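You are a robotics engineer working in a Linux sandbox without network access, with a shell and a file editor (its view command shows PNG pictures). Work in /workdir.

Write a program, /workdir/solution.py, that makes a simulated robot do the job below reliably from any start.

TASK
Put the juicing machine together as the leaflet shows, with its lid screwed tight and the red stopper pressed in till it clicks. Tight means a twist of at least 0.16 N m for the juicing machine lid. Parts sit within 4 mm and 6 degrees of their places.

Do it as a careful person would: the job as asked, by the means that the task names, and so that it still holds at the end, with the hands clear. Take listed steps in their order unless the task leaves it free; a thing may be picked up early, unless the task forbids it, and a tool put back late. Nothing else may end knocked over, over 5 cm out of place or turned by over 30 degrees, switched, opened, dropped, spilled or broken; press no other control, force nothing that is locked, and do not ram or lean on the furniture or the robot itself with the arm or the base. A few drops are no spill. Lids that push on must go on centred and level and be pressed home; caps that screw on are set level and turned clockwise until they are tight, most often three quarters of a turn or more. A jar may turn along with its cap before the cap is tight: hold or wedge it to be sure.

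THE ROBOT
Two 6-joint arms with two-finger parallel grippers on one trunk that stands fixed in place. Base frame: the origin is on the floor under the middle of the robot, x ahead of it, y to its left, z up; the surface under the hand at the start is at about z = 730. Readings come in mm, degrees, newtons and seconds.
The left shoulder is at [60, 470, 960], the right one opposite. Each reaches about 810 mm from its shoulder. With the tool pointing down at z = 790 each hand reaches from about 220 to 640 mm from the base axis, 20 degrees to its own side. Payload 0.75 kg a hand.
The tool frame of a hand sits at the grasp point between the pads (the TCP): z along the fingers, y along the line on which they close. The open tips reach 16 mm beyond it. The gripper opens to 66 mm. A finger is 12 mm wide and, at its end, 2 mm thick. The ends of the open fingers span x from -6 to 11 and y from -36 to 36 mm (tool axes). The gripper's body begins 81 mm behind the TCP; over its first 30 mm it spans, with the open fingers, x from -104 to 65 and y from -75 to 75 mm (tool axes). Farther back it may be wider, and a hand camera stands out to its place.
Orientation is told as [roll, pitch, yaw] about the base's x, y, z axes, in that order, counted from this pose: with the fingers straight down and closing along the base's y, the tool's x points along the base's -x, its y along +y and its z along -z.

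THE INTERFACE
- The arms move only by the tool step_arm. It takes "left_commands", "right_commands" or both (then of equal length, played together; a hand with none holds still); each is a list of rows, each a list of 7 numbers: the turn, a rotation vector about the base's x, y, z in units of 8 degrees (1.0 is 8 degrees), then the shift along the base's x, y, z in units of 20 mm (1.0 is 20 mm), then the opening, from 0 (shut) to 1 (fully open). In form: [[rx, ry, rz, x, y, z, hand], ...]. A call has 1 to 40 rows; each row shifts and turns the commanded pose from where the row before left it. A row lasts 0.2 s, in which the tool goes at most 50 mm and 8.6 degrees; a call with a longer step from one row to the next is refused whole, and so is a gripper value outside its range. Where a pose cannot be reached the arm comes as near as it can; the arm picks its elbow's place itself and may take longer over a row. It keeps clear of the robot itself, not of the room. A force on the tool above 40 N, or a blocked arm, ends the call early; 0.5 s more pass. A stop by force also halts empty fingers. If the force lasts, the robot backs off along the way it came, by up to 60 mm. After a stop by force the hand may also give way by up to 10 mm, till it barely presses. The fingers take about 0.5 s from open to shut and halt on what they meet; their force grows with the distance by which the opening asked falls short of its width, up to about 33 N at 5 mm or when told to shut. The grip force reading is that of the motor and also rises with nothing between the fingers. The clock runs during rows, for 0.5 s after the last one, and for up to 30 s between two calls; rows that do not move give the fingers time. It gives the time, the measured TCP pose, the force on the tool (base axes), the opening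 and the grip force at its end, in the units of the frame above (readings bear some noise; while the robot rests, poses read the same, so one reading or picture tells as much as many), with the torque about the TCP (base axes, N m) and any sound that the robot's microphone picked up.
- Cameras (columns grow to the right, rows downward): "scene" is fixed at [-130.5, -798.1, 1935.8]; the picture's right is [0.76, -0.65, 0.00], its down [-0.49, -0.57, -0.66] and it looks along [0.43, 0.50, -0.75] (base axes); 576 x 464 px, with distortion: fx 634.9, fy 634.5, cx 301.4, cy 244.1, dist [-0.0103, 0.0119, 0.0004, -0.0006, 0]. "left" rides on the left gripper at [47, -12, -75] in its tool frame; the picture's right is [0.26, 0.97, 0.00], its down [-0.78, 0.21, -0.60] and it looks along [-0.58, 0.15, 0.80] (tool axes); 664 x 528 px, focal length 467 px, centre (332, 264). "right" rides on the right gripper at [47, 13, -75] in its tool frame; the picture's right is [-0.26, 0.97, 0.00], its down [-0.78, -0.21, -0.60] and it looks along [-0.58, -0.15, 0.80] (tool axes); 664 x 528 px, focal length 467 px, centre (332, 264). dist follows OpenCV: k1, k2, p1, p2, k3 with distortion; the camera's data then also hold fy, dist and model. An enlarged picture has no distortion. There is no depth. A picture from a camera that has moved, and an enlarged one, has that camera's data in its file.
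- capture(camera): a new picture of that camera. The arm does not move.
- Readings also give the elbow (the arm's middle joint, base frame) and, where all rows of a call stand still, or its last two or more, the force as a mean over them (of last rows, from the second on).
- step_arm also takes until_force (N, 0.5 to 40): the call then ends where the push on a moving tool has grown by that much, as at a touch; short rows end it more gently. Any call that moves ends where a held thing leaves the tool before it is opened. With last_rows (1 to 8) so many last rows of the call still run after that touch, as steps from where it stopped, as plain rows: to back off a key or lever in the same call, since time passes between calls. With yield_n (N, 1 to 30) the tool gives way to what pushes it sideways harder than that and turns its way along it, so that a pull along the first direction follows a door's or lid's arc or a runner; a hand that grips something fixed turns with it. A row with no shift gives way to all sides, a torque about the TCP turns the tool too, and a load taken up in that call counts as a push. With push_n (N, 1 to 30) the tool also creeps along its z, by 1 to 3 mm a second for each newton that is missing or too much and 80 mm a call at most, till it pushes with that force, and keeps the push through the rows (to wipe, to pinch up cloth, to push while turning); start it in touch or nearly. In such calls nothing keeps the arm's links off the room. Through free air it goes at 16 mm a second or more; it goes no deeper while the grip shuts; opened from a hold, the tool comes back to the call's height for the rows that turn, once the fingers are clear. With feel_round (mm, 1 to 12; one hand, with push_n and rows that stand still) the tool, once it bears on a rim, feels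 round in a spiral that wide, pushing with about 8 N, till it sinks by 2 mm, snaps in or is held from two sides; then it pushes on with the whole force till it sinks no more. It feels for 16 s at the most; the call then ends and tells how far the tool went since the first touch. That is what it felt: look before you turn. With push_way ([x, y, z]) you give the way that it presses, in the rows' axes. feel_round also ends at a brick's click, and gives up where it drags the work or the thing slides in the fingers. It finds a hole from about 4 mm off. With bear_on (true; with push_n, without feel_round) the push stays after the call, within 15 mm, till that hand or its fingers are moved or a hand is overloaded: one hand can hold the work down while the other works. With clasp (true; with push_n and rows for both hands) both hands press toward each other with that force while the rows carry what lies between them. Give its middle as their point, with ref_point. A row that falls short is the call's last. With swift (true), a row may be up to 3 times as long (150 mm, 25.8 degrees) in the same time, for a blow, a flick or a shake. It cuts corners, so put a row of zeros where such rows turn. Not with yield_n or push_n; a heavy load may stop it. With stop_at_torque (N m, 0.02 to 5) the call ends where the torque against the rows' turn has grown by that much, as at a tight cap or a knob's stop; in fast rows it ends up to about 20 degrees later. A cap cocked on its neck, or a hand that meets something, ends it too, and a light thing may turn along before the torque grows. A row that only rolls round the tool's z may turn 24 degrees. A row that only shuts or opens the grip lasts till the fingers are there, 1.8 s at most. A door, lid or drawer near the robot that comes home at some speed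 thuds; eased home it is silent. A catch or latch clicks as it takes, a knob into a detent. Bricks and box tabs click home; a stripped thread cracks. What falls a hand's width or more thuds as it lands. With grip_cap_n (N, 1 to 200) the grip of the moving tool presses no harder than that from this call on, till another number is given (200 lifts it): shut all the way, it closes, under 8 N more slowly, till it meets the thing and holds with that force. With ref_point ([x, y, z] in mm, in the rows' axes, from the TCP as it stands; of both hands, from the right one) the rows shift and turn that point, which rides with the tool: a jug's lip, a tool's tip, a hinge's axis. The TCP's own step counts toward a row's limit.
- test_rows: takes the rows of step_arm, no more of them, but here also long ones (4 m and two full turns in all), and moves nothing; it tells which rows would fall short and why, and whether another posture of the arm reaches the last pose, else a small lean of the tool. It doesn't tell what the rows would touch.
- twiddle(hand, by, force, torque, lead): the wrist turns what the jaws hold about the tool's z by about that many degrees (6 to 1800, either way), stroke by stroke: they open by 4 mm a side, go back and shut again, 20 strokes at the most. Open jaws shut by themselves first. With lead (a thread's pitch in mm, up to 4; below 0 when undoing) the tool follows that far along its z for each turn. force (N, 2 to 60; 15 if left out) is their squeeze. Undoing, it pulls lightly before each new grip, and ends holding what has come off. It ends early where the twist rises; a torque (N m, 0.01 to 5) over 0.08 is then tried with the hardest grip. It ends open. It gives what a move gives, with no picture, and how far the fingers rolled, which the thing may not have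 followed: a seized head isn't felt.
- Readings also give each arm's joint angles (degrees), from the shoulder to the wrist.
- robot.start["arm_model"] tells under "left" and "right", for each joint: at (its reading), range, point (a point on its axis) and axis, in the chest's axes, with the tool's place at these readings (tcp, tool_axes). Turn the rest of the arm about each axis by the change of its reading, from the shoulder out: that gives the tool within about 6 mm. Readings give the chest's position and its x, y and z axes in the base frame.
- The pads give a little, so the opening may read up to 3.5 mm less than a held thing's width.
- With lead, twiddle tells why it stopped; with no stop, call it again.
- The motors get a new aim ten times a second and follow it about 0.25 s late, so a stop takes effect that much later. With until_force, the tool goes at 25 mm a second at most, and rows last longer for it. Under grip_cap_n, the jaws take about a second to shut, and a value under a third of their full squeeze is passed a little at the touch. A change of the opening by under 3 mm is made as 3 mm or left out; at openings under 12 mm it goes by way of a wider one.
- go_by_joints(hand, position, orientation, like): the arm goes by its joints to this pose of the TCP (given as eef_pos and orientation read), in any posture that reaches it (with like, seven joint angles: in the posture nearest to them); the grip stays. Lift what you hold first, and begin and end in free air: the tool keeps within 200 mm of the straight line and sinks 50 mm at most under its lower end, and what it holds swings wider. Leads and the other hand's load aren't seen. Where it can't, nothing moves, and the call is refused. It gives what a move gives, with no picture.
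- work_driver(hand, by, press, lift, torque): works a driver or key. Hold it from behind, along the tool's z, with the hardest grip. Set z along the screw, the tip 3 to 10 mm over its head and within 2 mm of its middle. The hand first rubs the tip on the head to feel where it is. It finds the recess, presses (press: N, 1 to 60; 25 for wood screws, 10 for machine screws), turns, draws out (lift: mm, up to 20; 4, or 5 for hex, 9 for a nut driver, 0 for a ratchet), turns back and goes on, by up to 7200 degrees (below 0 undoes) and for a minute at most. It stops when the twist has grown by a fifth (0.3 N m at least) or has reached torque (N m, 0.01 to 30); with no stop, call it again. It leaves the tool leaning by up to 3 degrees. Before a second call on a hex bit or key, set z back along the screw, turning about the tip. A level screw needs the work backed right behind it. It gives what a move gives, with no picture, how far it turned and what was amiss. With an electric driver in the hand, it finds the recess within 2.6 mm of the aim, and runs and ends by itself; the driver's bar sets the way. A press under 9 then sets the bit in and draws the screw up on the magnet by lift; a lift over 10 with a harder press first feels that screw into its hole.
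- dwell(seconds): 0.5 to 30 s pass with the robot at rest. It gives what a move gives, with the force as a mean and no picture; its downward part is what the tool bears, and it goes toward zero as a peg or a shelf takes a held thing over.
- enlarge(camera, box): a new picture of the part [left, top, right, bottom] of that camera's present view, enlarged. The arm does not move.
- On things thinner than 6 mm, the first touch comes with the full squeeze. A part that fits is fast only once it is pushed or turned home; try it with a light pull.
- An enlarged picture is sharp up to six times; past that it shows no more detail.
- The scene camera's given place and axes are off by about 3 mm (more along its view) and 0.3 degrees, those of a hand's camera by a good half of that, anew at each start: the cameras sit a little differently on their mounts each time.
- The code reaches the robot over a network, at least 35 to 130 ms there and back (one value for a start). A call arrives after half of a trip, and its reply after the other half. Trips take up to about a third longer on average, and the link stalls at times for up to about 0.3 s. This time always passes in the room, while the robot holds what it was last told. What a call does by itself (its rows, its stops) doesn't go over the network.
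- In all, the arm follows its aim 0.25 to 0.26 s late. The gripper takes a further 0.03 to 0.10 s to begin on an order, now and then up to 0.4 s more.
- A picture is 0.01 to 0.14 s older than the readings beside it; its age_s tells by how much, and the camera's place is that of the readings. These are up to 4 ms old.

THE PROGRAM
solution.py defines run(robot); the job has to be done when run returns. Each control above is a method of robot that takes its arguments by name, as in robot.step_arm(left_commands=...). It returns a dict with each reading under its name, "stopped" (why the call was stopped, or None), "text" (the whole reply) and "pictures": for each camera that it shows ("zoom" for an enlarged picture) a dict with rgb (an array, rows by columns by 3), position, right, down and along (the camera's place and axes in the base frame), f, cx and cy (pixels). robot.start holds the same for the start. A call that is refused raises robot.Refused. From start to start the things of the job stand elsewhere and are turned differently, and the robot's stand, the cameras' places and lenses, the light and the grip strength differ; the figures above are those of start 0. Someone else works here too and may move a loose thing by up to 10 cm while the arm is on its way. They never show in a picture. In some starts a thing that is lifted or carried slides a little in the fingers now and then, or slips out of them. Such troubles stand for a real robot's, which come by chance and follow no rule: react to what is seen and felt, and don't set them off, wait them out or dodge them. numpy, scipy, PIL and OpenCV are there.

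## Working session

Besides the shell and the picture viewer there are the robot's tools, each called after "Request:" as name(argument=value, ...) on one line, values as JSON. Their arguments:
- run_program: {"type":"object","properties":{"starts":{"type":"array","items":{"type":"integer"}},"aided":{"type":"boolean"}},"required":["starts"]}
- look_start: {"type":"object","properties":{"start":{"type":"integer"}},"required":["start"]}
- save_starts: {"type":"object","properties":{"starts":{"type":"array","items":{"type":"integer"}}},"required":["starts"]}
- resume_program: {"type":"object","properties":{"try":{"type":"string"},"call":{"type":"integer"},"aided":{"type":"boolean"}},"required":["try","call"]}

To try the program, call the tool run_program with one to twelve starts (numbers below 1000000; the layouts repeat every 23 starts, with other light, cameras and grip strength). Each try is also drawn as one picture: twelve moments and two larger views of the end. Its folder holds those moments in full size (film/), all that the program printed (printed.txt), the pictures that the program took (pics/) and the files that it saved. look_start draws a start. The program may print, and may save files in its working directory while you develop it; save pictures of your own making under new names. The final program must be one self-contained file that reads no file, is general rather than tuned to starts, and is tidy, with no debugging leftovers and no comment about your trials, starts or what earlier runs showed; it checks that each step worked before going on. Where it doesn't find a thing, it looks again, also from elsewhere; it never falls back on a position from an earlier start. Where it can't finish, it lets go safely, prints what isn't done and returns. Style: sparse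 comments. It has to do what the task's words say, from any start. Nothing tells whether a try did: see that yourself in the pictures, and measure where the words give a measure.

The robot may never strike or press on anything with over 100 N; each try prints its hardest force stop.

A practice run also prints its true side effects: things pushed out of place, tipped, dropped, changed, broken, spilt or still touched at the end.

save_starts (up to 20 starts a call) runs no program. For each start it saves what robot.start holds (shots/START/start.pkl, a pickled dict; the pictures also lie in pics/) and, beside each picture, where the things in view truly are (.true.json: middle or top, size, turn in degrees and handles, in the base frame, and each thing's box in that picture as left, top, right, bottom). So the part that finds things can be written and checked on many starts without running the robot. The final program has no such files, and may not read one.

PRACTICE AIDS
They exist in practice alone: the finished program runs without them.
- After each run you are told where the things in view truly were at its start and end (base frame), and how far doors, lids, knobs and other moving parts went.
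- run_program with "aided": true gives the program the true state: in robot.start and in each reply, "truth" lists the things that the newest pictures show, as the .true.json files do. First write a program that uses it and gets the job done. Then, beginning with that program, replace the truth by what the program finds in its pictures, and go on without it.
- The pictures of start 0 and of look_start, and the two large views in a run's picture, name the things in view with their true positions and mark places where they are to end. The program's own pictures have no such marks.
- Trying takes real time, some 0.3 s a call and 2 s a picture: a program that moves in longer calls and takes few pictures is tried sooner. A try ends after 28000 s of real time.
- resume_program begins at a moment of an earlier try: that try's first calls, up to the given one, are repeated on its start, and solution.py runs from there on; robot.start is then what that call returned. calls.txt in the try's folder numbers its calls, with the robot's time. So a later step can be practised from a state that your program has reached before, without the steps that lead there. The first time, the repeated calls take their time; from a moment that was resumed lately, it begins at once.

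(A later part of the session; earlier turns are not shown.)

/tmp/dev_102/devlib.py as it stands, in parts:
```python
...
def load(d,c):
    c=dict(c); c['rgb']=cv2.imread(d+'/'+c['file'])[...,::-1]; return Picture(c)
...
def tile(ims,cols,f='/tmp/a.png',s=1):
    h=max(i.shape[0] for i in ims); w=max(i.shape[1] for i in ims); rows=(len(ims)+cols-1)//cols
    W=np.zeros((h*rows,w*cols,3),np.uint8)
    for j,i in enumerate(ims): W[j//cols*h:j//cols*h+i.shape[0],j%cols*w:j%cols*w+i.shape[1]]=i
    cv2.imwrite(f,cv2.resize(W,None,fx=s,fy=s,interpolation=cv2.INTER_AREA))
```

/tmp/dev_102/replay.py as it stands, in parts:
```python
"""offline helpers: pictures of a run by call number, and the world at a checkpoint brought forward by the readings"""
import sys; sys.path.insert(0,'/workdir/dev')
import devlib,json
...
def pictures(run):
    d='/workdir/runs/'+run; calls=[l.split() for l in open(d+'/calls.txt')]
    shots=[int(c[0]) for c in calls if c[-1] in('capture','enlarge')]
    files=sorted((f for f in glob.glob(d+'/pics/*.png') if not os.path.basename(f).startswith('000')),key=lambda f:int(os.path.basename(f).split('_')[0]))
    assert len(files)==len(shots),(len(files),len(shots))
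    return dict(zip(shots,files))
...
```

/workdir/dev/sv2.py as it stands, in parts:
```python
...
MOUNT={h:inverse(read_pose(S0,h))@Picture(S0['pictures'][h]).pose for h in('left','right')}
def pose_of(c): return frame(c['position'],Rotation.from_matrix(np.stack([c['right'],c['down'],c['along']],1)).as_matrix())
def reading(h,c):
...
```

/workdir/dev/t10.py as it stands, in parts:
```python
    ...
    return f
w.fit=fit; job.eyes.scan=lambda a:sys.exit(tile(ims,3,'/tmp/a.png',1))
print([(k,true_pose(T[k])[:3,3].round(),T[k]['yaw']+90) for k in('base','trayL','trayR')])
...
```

Request:
run_program(starts=[272,273,274,275,276,277,278,279,280,281,282,292])

```text
start 272: the program ran to its end; ended at 890 s after 817 calls; force stops 0; side effects: none; picture: runs/102_start272/film.png
truly, at the start (base frame, mm): juicing machine base middle [451.0, 10.0, 823.0], turned -90.0 degrees; pulp cup middle [484.0, -429.0, 782.0], turned -89.0 degrees; juice beaker middle [479.0, -229.0, 782.0], turned -89.0 degrees; froth sieve middle [396.0, -331.0, 750.0], turned -89.0 degrees; juicing bowl middle [569.0, 380.0, 777.0], turned -90.0 degrees; shaft seal middle [264.0, -312.0, 740.0], turned -36.0 degrees; wiper cage middle [605.0, -251.0, 766.0], turned -89.0 degrees; strainer basket middle [608.0, -401.0, 772.0], turned -89.0 degrees; juicing auger middle [424.0, 253.0, 775.0], turned -101.0 degrees; feed hopper middle [598.0, 225.0, 757.0], turned -90.0 degrees; food pusher middle [247.0, 243.0, 775.0], turned 29.0 degrees; juicing machine lid middle [403.0, 388.0, 775.0], turned -90.0 degrees; spout stopper middle [373.0, -411.0, 746.0], turned -173.0 degrees; juicing machine fittings tray middle [506.0, -328.0, 734.0], turned -89.0 degrees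; juicing machine parts tray middle [495.0, 315.0, 734.0], turned -90.0 degrees
truly, at the end (base frame, mm): juicing machine base middle [339.0, -45.0, 823.0], turned -95.0 degrees; pulp cup middle [280.0, 34.0, 789.0], turned -58.0 degrees; juice beaker middle [269.0, -109.0, 788.0], turned -104.0 degrees; froth sieve middle [270.0, -108.0, 825.0], turned 31.0 degrees; juicing bowl middle [359.0, -45.0, 912.0], turned -98.0 degrees; feed hopper middle [378.0, -48.0, 1031.0], turned 159.0 degrees; food pusher middle [378.0, -48.0, 1022.0], turned 110.0 degrees; juicing machine lid middle [378.0, -49.0, 985.0], turned 6.0 degrees; spout stopper middle [280.0, -98.0, 898.0], turned -179.0 degrees; juicing machine parts tray middle [495.0, 315.0, 734.0], turned -90.0 degrees; juicing machine fittings tray middle [506.0, -328.0, 734.0], turned -89.0 degrees
the juicing machine is put together

start 273: the program ran to its end; ended at 944 s after 822 calls; force stops 0; side effects: none; picture: runs/102_start273/film.png
truly, at the start (base frame, mm): juicing machine base middle [450.0, -9.0, 823.0], turned -89.0 degrees; pulp cup middle [477.0, -439.0, 782.0], turned -88.0 degrees; juice beaker middle [470.0, -239.0, 782.0], turned -88.0 degrees; froth sieve middle [389.0, -342.0, 750.0], turned -88.0 degrees; juicing bowl middle [564.0, 376.0, 777.0], turned -88.0 degrees; shaft seal middle [264.0, -459.0, 740.0], turned 168.0 degrees; wiper cage middle [596.0, -260.0, 766.0], turned -88.0 degrees; strainer basket middle [601.0, -410.0, 772.0], turned -88.0 degrees; juicing auger middle [473.0, 218.0, 775.0], turned -88.0 degrees; feed hopper middle [598.0, 222.0, 757.0], turned -88.0 degrees; food pusher middle [389.0, 216.0, 780.0], turned 0.0 degrees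; juicing machine lid middle [398.0, 379.0, 775.0], turned -88.0 degrees; spout stopper middle [360.0, -481.0, 746.0], turned -96.0 degrees; juicing machine fittings tray middle [499.0, -338.0, 734.0], turned -88.0 degrees; juicing machine parts tray middle [492.0, 309.0, 734.0], turned -88.0 degrees
truly, at the end (base frame, mm): juicing machine base middle [330.0, -48.0, 823.0], turned -92.0 degrees; pulp cup middle [268.0, 28.0, 789.0], turned 178.0 degrees; juice beaker middle [262.0, -116.0, 788.0], turned -178.0 degrees; froth sieve middle [262.0, -115.0, 825.0], turned 154.0 degrees; juicing bowl middle [351.0, -47.0, 912.0], turned -95.0 degrees; feed hopper middle [370.0, -49.0, 1031.0], turned -134.0 degrees; food pusher middle [370.0, -48.0, 1022.0], turned 91.0 degrees; juicing machine lid middle [370.0, -49.0, 985.0], turned 13.0 degrees; spout stopper middle [274.0, -104.0, 898.0], turned -67.0 degrees; juicing machine fittings tray middle [499.0, -338.0, 734.0], turned -88.0 degrees; juicing machine parts tray middle [492.0, 309.0, 734.0], turned -88.0 degrees
the juicing machine is put together

start 274: the program ran to its end; ended at 908 s after 848 calls; force stops 0; side effects: none; picture: runs/102_start274/film.png
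truly, at the start (base frame, mm): juicing machine base middle [493.0, 0.0, 823.0], turned -93.0 degrees; pulp cup middle [490.0, -418.0, 782.0], turned -89.0 degrees; juice beaker middle [486.0, -218.0, 782.0], turned -89.0 degrees; froth sieve middle [262.0, -196.0, 745.0], turned -132.0 degrees; juicing bowl middle [569.0, 380.0, 777.0], turned -90.0 degrees; shaft seal middle [484.0, -305.0, 744.0], turned 76.0 degrees; wiper cage middle [612.0, -241.0, 766.0], turned -89.0 degrees; strainer basket middle [640.0, -410.0, 772.0], turned -164.0 degrees; juicing auger middle [473.0, 225.0, 775.0], turned -90.0 degrees; feed hopper middle [598.0, 225.0, 757.0], turned -90.0 degrees; food pusher middle [370.0, 245.0, 780.0], turned -90.0 degrees; juicing machine lid middle [403.0, 388.0, 775.0], turned -90.0 degrees; spout stopper middle [415.0, -441.0, 746.0], turned -31.0 degrees; juicing machine fittings tray middle [513.0, -318.0, 734.0], turned -89.0 degrees; juicing machine parts tray middle [495.0, 315.0, 734.0], turned -90.0 degrees
truly, at the end (base frame, mm): juicing machine base middle [323.0, -39.0, 823.0], turned -92.0 degrees; pulp cup middle [262.0, 36.0, 789.0], turned 98.0 degrees; juice beaker middle [256.0, -108.0, 788.0], turned -38.0 degrees; froth sieve middle [257.0, -108.0, 825.0], turned -178.0 degrees; juicing bowl middle [344.0, -39.0, 912.0], turned -94.0 degrees; feed hopper middle [364.0, -42.0, 1031.0], turned 164.0 degrees; food pusher middle [364.0, -42.0, 1022.0], turned 11.0 degrees; juicing machine lid middle [363.0, -41.0, 985.0], turned 10.0 degrees; spout stopper middle [268.0, -96.0, 898.0], turned 147.0 degrees; juicing machine fittings tray middle [513.0, -318.0, 734.0], turned -89.0 degrees; juicing machine parts tray middle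 [495.0, 315.0, 734.0], turned -90.0 degrees
the juicing machine is put together

start 275: the program ran to its end; ended at 959 s after 814 calls; force stops 0; side effects: none; picture: runs/102_start275/film.png
truly, at the start (base frame, mm): juicing machine base middle [557.0, -47.0, 823.0], turned -87.0 degrees; pulp cup middle [509.0, -425.0, 782.0], turned -141.0 degrees; juice beaker middle [520.0, -265.0, 782.0], turned -90.0 degrees; froth sieve middle [252.0, -323.0, 745.0], turned 101.0 degrees; juicing bowl middle [619.0, 330.0, 777.0], turned -90.0 degrees; shaft seal middle [426.0, -293.0, 744.0], turned -39.0 degrees; wiper cage middle [645.0, -290.0, 766.0], turned -90.0 degrees; strainer basket middle [645.0, -440.0, 772.0], turned -90.0 degrees; juicing auger middle [523.0, 175.0, 775.0], turned -90.0 degrees; feed hopper middle [648.0, 175.0, 757.0], turned -90.0 degrees; food pusher middle [431.0, 195.0, 780.0], turned 89.0 degrees; juicing machine lid middle [453.0, 338.0, 775.0], turned -90.0 degrees; spout stopper middle [286.0, -441.0, 741.0], turned -172.0 degrees; juicing machine fittings tray middle [545.0, -365.0, 734.0], turned -90.0 degrees; juicing machine parts tray middle [545.0, 265.0, 734.0], turned -90.0 degrees
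truly, at the end (base frame, mm): juicing machine base middle [318.0, -41.0, 823.0], turned -95.0 degrees; pulp cup middle [260.0, 37.0, 789.0], turned 43.0 degrees; juice beaker middle [249.0, -106.0, 788.0], turned 151.0 degrees; froth sieve middle [249.0, -106.0, 825.0], turned -68.0 degrees; juicing bowl middle [340.0, -41.0, 912.0], turned -97.0 degrees; feed hopper middle [358.0, -45.0, 1031.0], turned -141.0 degrees; food pusher middle [358.0, -45.0, 1022.0], turned -7.0 degrees; juicing machine lid middle [358.0, -44.0, 985.0], turned 173.0 degrees; spout stopper middle [261.0, -95.0, 898.0], turned 174.0 degrees; juicing machine fittings tray middle [545.0, -365.0, 734.0], turned -90.0 degrees
the juicing machine is put together

start 276: the program ran to its end; ended at 924 s after 821 calls; force stops 0; side effects: none; picture: runs/102_start276/film.png
truly, at the start (base frame, mm): juicing machine base middle [484.0, -5.0, 823.0], turned -84.0 degrees; pulp cup middle [399.0, -448.0, 782.0], turned 63.0 degrees; juice beaker middle [476.0, -228.0, 782.0], turned -90.0 degrees; froth sieve middle [392.0, -328.0, 750.0], turned -90.0 degrees; juicing bowl middle [564.0, 390.0, 777.0], turned -87.0 degrees; shaft seal middle [484.0, -332.0, 744.0], turned -49.0 degrees; wiper cage middle [602.0, -252.0, 766.0], turned -90.0 degrees; strainer basket middle [602.0, -402.0, 772.0], turned -90.0 degrees; juicing auger middle [477.0, 230.0, 775.0], turned -87.0 degrees; feed hopper middle [601.0, 237.0, 757.0], turned -87.0 degrees; food pusher middle [359.0, 240.0, 780.0], turned 98.0 degrees; juicing machine lid middle [398.0, 388.0, 775.0], turned -87.0 degrees; spout stopper middle [256.0, -331.0, 741.0], turned -58.0 degrees
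truly, at the end (base frame, mm): juicing machine base middle [329.0, -36.0, 823.0], turned -94.0 degrees; pulp cup middle [270.0, 40.0, 789.0], turned 113.0 degrees; juice beaker middle [261.0, -102.0, 788.0], turned 7.0 degrees; froth sieve middle [262.0, -102.0, 825.0], turned 80.0 degrees; juicing bowl middle [351.0, -36.0, 912.0], turned -96.0 degrees; feed hopper middle [369.0, -38.0, 1031.0], turned 163.0 degrees; food pusher middle [368.0, -39.0, 1022.0], turned 139.0 degrees; juicing machine lid middle [369.0, -38.0, 985.0], turned -109.0 degrees; spout stopper middle [273.0, -90.0, 898.0], turned -93.0 degrees; juicing machine parts tray middle [494.0, 321.0, 734.0], turned -87.0 degrees; juicing machine fittings tray middle [502.0, -328.0, 734.0], turned -90.0 degrees
the juicing machine is put together

start 277: the program ran to its end; ended at 948 s after 883 calls; force stops 0; side effects: none; picture: runs/102_start277/film.png
truly, at the start (base frame, mm): juicing machine base middle [575.0, 52.0, 823.0], turned -84.0 degrees; pulp cup middle [532.0, -382.0, 782.0], turned -91.0 degrees; juice beaker middle [534.0, -182.0, 782.0], turned -91.0 degrees; froth sieve middle [448.0, -282.0, 750.0], turned -91.0 degrees; juicing bowl middle [614.0, 450.0, 777.0], turned -87.0 degrees; shaft seal middle [267.0, -129.0, 740.0], turned 99.0 degrees; wiper cage middle [659.0, -209.0, 766.0], turned -91.0 degrees; strainer basket middle [652.0, -372.0, 772.0], turned -3.0 degrees; juicing auger middle [526.0, 290.0, 775.0], turned -87.0 degrees; feed hopper middle [651.0, 297.0, 757.0], turned -87.0 degrees; food pusher middle [422.0, 305.0, 780.0], turned -87.0 degrees; juicing machine lid middle [448.0, 449.0, 775.0], turned -87.0 degrees; spout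 stopper middle [371.0, -379.0, 744.0], turned 179.0 degrees; juicing machine fittings tray middle [558.0, -283.0, 734.0], turned -91.0 degrees
truly, at the end (base frame, mm): juicing machine base middle [313.0, 38.0, 823.0], turned -88.0 degrees; pulp cup middle [245.0, 110.0, 789.0], turned 4.0 degrees; juice beaker middle [251.0, -34.0, 788.0], turned -167.0 degrees; froth sieve middle [251.0, -33.0, 825.0], turned -30.0 degrees; juicing bowl middle [333.0, 40.0, 912.0], turned -90.0 degrees; feed hopper middle [352.0, 39.0, 1031.0], turned 155.0 degrees; food pusher middle [352.0, 39.0, 1022.0], turned 110.0 degrees; juicing machine lid middle [352.0, 39.0, 985.0], turned -58.0 degrees; spout stopper middle [261.0, -22.0, 898.0], turned -95.0 degrees
setback: the right arm was stopped in row 5 (right hand): the held thing left the tool; the commanded pose is now the measured one
the juicing machine is put together

start 278: the program ran to its end; ended at 916 s after 808 calls; force stops 0; side effects: none; picture: runs/102_start278/film.png
truly, at the start (base frame, mm): juicing machine base middle [552.0, 98.0, 823.0], turned -92.0 degrees; pulp cup middle [538.0, -353.0, 782.0], turned -82.0 degrees; juice beaker middle [511.0, -154.0, 782.0], turned -82.0 degrees; froth sieve middle [440.0, -265.0, 750.0], turned -82.0 degrees; juicing bowl middle [607.0, 503.0, 777.0], turned -92.0 degrees; shaft seal middle [297.0, -203.0, 740.0], turned -174.0 degrees; wiper cage middle [638.0, -162.0, 766.0], turned -82.0 degrees; strainer basket middle [689.0, -335.0, 772.0], turned -68.0 degrees; juicing auger middle [505.0, 351.0, 775.0], turned -92.0 degrees; feed hopper middle [630.0, 346.0, 757.0], turned -92.0 degrees; food pusher middle [403.0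, 374.0, 780.0], turned -92.0 degrees; juicing machine lid middle [441.0, 516.0, 775.0], turned -92.0 degrees; spout stopper middle [293.0, -292.0, 741.0], turned 140.0 degrees; juicing machine fittings tray middle [549.0, -250.0, 734.0], turned -82.0 degrees
truly, at the end (base frame, mm): juicing machine base middle [333.0, 43.0, 823.0], turned -91.0 degrees; pulp cup middle [269.0, 116.0, 789.0], turned 16.0 degrees; juice beaker middle [267.0, -27.0, 788.0], turned 12.0 degrees; froth sieve middle [267.0, -26.0, 825.0], turned -154.0 degrees; juicing bowl middle [354.0, 44.0, 912.0], turned -94.0 degrees; feed hopper middle [372.0, 42.0, 1031.0], turned -123.0 degrees; food pusher middle [372.0, 43.0, 1022.0], turned 72.0 degrees; juicing machine lid middle [373.0, 42.0, 985.0], turned 158.0 degrees; spout stopper middle [278.0, -14.0, 898.0], turned 173.0 degrees; juicing machine fittings tray middle [549.0, -250.0, 734.0], turned -82.0 degrees
the juicing machine is put together

start 279: the program ran to its end; ended at 925 s after 850 calls; force stops 0; side effects: none; picture: runs/102_start279/film.png
truly, at the start (base frame, mm): juicing machine base middle [529.0, -61.0, 823.0], turned -88.0 degrees; pulp cup middle [470.0, -465.0, 782.0], turned -90.0 degrees; juice beaker middle [470.0, -265.0, 782.0], turned -90.0 degrees; froth sieve middle [385.0, -365.0, 750.0], turned -90.0 degrees; juicing bowl middle [562.0, 375.0, 777.0], turned -86.0 degrees; shaft seal middle [252.0, -454.0, 740.0], turned -86.0 degrees; wiper cage middle [595.0, -290.0, 766.0], turned -90.0 degrees; strainer basket middle [618.0, -467.0, 772.0], turned 34.0 degrees; juicing auger middle [477.0, 213.0, 775.0], turned -86.0 degrees; feed hopper middle [602.0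, 222.0, 757.0], turned -86.0 degrees; food pusher middle [373.0, 226.0, 780.0], turned -86.0 degrees; juicing machine lid middle [396.0, 371.0, 775.0], turned -86.0 degrees; spout stopper middle [269.0, -250.0, 741.0], turned -76.0 degrees
truly, at the end (base frame, mm): juicing machine base middle [331.0, -47.0, 823.0], turned -92.0 degrees; pulp cup middle [268.0, 27.0, 789.0], turned 32.0 degrees; juice beaker middle [264.0, -115.0, 788.0], turned 43.0 degrees; froth sieve middle [264.0, -114.0, 825.0], turned 175.0 degrees; juicing bowl middle [351.0, -47.0, 912.0], turned -95.0 degrees; feed hopper middle [370.0, -50.0, 1031.0], turned 154.0 degrees; food pusher middle [370.0, -50.0, 1022.0], turned 38.0 degrees; juicing machine lid middle [370.0, -49.0, 985.0], turned 45.0 degrees; spout stopper middle [274.0, -103.0, 898.0], turned -101.0 degrees; juicing machine parts tray middle [493.0, 304.0, 734.0], turned -86.0 degrees; juicing machine fittings tray middle [495.0, -365.0, 734.0], turned -90.0 degrees
the juicing machine is put together

start 280: the program ran to its end; ended at 933 s after 841 calls; force stops 0; side effects: none; picture: runs/102_start280/film.png
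truly, at the start (base frame, mm): juicing machine base middle [500.0, 47.0, 823.0], turned -85.0 degrees; pulp cup middle [523.0, -427.0, 782.0], turned -90.0 degrees; juice beaker middle [522.0, -227.0, 782.0], turned -90.0 degrees; froth sieve middle [437.0, -327.0, 750.0], turned -90.0 degrees; juicing bowl middle [613.0, 438.0, 777.0], turned -89.0 degrees; shaft seal middle [260.0, -98.0, 740.0], turned -55.0 degrees; wiper cage middle [647.0, -251.0, 766.0], turned -90.0 degrees; strainer basket middle [647.0, -401.0, 772.0], turned -90.0 degrees; juicing auger middle [520.0, 280.0, 775.0], turned -89.0 degrees; feed hopper middle [645.0, 283.0, 757.0], turned -89.0 degrees; food pusher middle [391.0, 307.0, 780.0], turned -123.0 degrees; juicing machine lid middle [446.0, 441.0, 775.0], turned -89.0 degrees; spout stopper middle [512.0, -313.0, 746.0], turned -86.0 degrees; juicing machine fittings tray middle [547.0, -327.0, 734.0], turned -90.0 degrees
truly, at the end (base frame, mm): juicing machine base middle [337.0, 49.0, 823.0], turned -94.0 degrees; pulp cup middle [278.0, 126.0, 789.0], turned -90.0 degrees; juice beaker middle [268.0, -17.0, 788.0], turned 157.0 degrees; froth sieve middle [268.0, -16.0, 825.0], turned 142.0 degrees; juicing bowl middle [357.0, 48.0, 912.0], turned -96.0 degrees; feed hopper middle [375.0, 46.0, 1031.0], turned -119.0 degrees; food pusher middle [375.0, 46.0, 1022.0], turned 41.0 degrees; juicing machine lid middle [376.0, 46.0, 985.0], turned 156.0 degrees; spout stopper middle [279.0, -7.0, 898.0], turned 163.0 degrees
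setback: the cage is not where it was
the juicing machine is put together

start 281: the program ran to its end; ended at 904 s after 766 calls; force stops 0; side effects: none; picture: runs/102_start281/film.png
truly, at the start (base frame, mm): juicing machine base middle [503.0, 58.0, 823.0], turned -90.0 degrees; pulp cup middle [520.0, -365.0, 782.0], turned -90.0 degrees; juice beaker middle [520.0, -165.0, 782.0], turned -90.0 degrees; froth sieve middle [401.0, -317.0, 750.0], turned -71.0 degrees; juicing bowl middle [618.0, 463.0, 777.0], turned -96.0 degrees; shaft seal middle [544.0, -287.0, 744.0], turned -76.0 degrees; wiper cage middle [645.0, -190.0, 766.0], turned -90.0 degrees; strainer basket middle [645.0, -340.0, 772.0], turned -90.0 degrees; juicing auger middle [506.0, 318.0, 775.0], turned -96.0 degrees; feed hopper middle [631.0, 305.0, 757.0], turned -96.0 degrees; food pusher middle [406.0, 349.0, 780.0], turned -96.0 degrees; juicing machine lid middle [454.0, 488.0, 775.0], turned -96.0 degrees; spout stopper middle [302.0, -183.0, 741.0], turned 169.0 degrees
truly, at the end (base frame, mm): juicing machine base middle [334.0, 42.0, 823.0], turned -96.0 degrees; pulp cup middle [277.0, 121.0, 789.0], turned 101.0 degrees; juice beaker middle [262.0, -22.0, 788.0], turned -64.0 degrees; froth sieve middle [263.0, -21.0, 825.0], turned 129.0 degrees; juicing bowl middle [355.0, 41.0, 912.0], turned -97.0 degrees; feed hopper middle [374.0, 39.0, 1031.0], turned -147.0 degrees; food pusher middle [374.0, 39.0, 1022.0], turned 110.0 degrees; juicing machine lid middle [374.0, 38.0, 985.0], turned -43.0 degrees; spout stopper middle [276.0, -12.0, 898.0], turned -66.0 degrees; juicing machine parts tray middle [538.0, 405.0, 734.0], turned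 -96.0 degrees
the juicing machine is put together

start 282: the program ran to its end; ended at 938 s after 806 calls; force stops 0; side effects: none; picture: runs/102_start282/film.png
truly, at the start (base frame, mm): juicing machine base middle [521.0, -64.0, 823.0], turned -88.0 degrees; pulp cup middle [481.0, -474.0, 782.0], turned -90.0 degrees; juice beaker middle [480.0, -274.0, 782.0], turned -90.0 degrees; froth sieve middle [276.0, -512.0, 745.0], turned 80.0 degrees; juicing bowl middle [567.0, 355.0, 777.0], turned -93.0 degrees; shaft seal middle [228.0, -327.0, 740.0], turned -78.0 degrees; wiper cage middle [605.0, -298.0, 766.0], turned -90.0 degrees; strainer basket middle [633.0, -469.0, 772.0], turned 145.0 degrees; juicing auger middle [463.0, 205.0, 775.0], turned -93.0 degrees; feed hopper middle [588.0, 198.0, 757.0], turned -93.0 degrees; food pusher middle [361.0, 230.0, 780.0], turned -93.0 degrees; juicing machine lid middle [402.0, 371.0, 775.0], turned -93.0 degrees; spout stopper middle [376.0, -449.0, 746.0], turned -78.0 degrees; juicing machine fittings tray middle [505.0, -374.0, 734.0], turned -90.0 degrees; juicing machine parts tray middle [490.0, 293.0, 734.0], turned -93.0 degrees
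truly, at the end (base frame, mm): juicing machine base middle [330.0, -42.0, 823.0], turned -94.0 degrees; pulp cup middle [269.0, 35.0, 789.0], turned 45.0 degrees; juice beaker middle [261.0, -108.0, 788.0], turned 59.0 degrees; froth sieve middle [261.0, -108.0, 825.0], turned -83.0 degrees; juicing bowl middle [351.0, -41.0, 912.0], turned -96.0 degrees; feed hopper middle [369.0, -43.0, 1031.0], turned 163.0 degrees; food pusher middle [369.0, -43.0, 1022.0], turned -21.0 degrees; juicing machine lid middle [369.0, -44.0, 985.0], turned -114.0 degrees; spout stopper middle [273.0, -97.0, 898.0], turned 166.0 degrees; juicing machine parts tray middle [490.0, 293.0, 734.0], turned -93.0 degrees; juicing machine fittings tray middle [505.0, -374.0, 734.0], turned -90.0 degrees
the juicing machine is put together

start 292: the program ran to its end; ended at 954 s after 813 calls; force stops 0; side effects: none; picture: runs/102_start292/film.png
truly, at the start (base frame, mm): juicing machine base middle [498.0, 96.0, 823.0], turned -94.0 degrees; pulp cup middle [520.0, -315.0, 782.0], turned -90.0 degrees; juice beaker middle [520.0, -115.0, 782.0], turned -90.0 degrees; froth sieve middle [435.0, -215.0, 750.0], turned -90.0 degrees; juicing bowl middle [615.0, 504.0, 777.0], turned -87.0 degrees; shaft seal middle [323.0, -215.0, 740.0], turned 109.0 degrees; wiper cage middle [645.0, -140.0, 766.0], turned -90.0 degrees; strainer basket middle [645.0, -290.0, 772.0], turned -90.0 degrees; juicing auger middle [528.0, 365.0, 775.0], turned -179.0 degrees; feed hopper middle [651.0, 350.0, 757.0], turned -87.0 degrees; food pusher middle [422.0, 360.0, 780.0], turned -87.0 degrees; juicing machine lid middle [448.0, 504.0, 775.0], turned -87.0 degrees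; spout stopper middle [448.0, -143.0, 746.0], turned -103.0 degrees; juicing machine fittings tray middle [545.0, -215.0, 734.0], turned -90.0 degrees
truly, at the end (base frame, mm): juicing machine base middle [326.0, 50.0, 823.0], turned -92.0 degrees; pulp cup middle [265.0, 124.0, 789.0], turned -55.0 degrees; juice beaker middle [260.0, -19.0, 788.0], turned 98.0 degrees; froth sieve middle [260.0, -18.0, 825.0], turned 34.0 degrees; juicing bowl middle [347.0, 50.0, 912.0], turned -94.0 degrees; feed hopper middle [367.0, 49.0, 1031.0], turned -178.0 degrees; food pusher middle [367.0, 49.0, 1022.0], turned 106.0 degrees; juicing machine lid middle [366.0, 49.0, 985.0], turned 105.0 degrees; spout stopper middle [272.0, -8.0, 898.0], turned -79.0 degrees; juicing machine fittings tray middle [545.0, -215.0, 734.0], turned -90.0 degrees
the juicing machine is put together
```

```bash
cd /workdir && python3 - <<'E'
import sys; sys.path.insert(0,'/workdir/dev')
from replay import *
ims=[]
for d in sorted(glob.glob('/workdir/runs/102_start*')):
    im=cv2.imread(d+'/film.png')[600:1000,640:1280][:,60:580].copy(); cv2.putText(im,d[-3:],(10,28),0,0.9,(0,255,255),2); ims.append(im)
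tile(ims,4,'/tmp/a.png',0.85)
E
cmp solution.py /tmp/solution_102.py && cmp solution.py runs/102_start292/solution.py && echo "tested file is in place"; ls runs/102_start272/film
```

```text
tested file is in place
00_0s.png
01_31s.png
02_68s.png
03_110s.png
04_158s.png
05_208s.png
06_293s.png
07_366s.png
08_506s.png
09_702s.png
10_780s.png
11_890s.png
```

View /tmp/a.png

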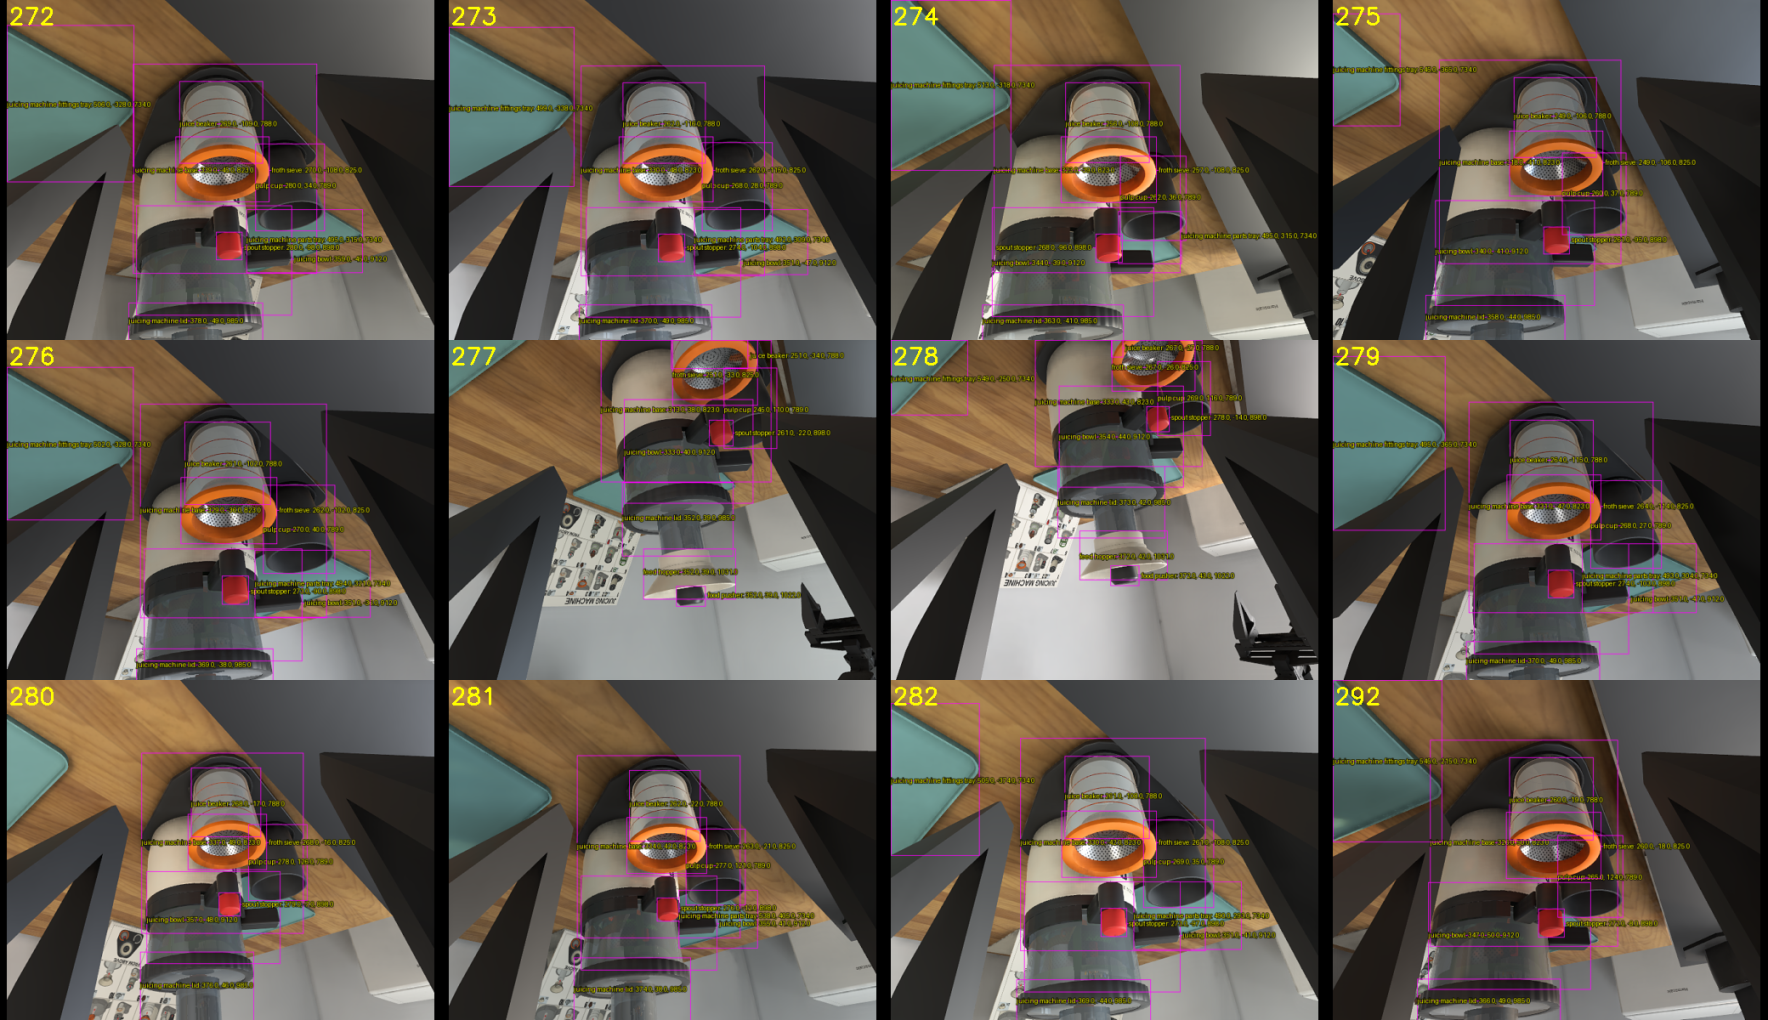

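```bash
cd /workdir && python3 - <<'E'
import sys; sys.path.insert(0,'/workdir/dev')
from replay import *
AX={272:(378,-49),273:(370,-49),274:(363,-41),275:(358,-44),276:(369,-38),277:(352,39),278:(373,42),279:(370,-49),280:(376,46),281:(374,38),282:(369,-44),292:(366,49)}
cols=[]
for n,(x,y) in AX.items():
    F=pictures('102_start%d'%n); rec=[]
    for c,f in F.items():
        if c<270: continue
        j=json.load(open(f[:-4]+'.json')); R=np.stack([j['right'],j['down'],j['along']],1); q=(np.array([x,y,925.])-j['position'])@R
        if q[2]<100: continue
        u=np.array([j['cx'],j['cy']])+j['f']*q[:2]/q[2]; r=int(j['f']*85/q[2]); im=cv2.imread(f)
        if not(r*.6<u[0]<im.shape[1]-r*.6 and r*.6<u[1]<im.shape[0]-r*.6): continue
        crop=cv2.warpAffine(im,np.array([[75/r,0,75-u[0]*75/r],[0,75/r,75-u[1]*75/r]]),(150,150),flags=cv2.INTER_AREA)
        if f.endswith('right.png') or f.endswith('left.png'): crop=crop[::-1,::-1]
        h=cv2.cvtColor(np.ascontiguousarray(crop[35:115,35:115]),cv2.COLOR_BGR2HSV).astype(int); H,S,V=h[...,0],h[...,1],h[...,2]
        rec.append((c,crop,((H>5)&(H<18)&(S>160)&(V>110)).mean(),((H>35)&(H<60)&(S>110)).mean(),((H>4)&(H<16)&(S>90)&(V<130)&(V>35)).mean()))
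    g=[r for r in rec if r[3]>0.03]; g0=g[0][0]
    seal=[r for r in rec if r[0]<g0-12 and r[2]>0.004][-1]
    cage=[r for r in g if r[3]>0.05 and r[0]<g0+70][-1]
    b=[r for r in rec if r[0]>g[0][0]+60 and r[4]>0.12 and r[0]<g0+230][-1]
    col=np.vstack([np.ascontiguousarray(r[1]) for r in (seal,cage,b)]); col=(255*(col/255.)**.75).astype(np.uint8); cv2.putText(col,str(n),(3,15),0,0.55,(0,255,255),2); cols.append(col)
tile(cols,6,'/tmp/a.png',1.6)
E
```

```text
(no output)
```

View /tmp/a.png

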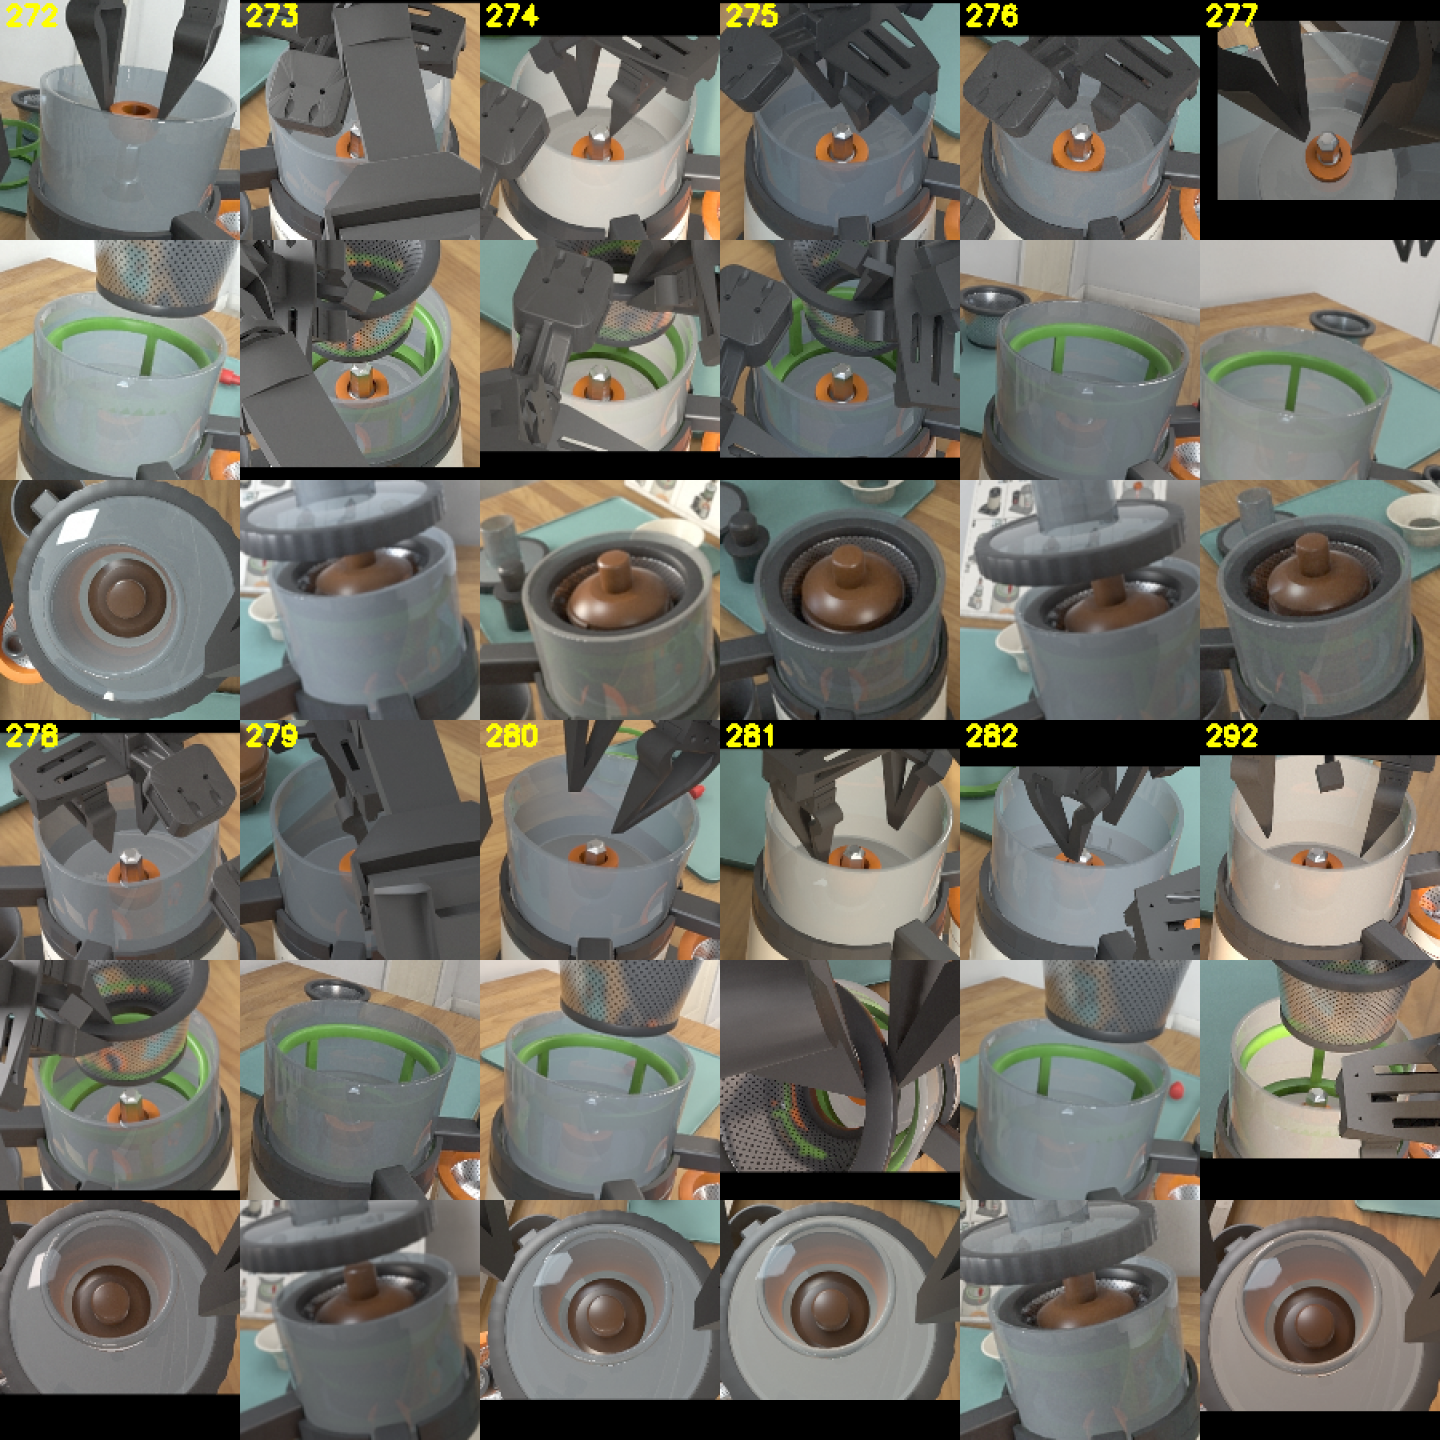

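```bash
cd /workdir && cmp solution.py /tmp/solution_102.py && echo "identical to tested file" && python3 -c "import ast;ast.parse(open('solution.py').read());print('parses')" && wc -l solution.py && grep -nE "open\(|truth|pickle|np\.load|imread" solution.py | head
```

```text
identical to tested file
parses
2180 solution.py
```

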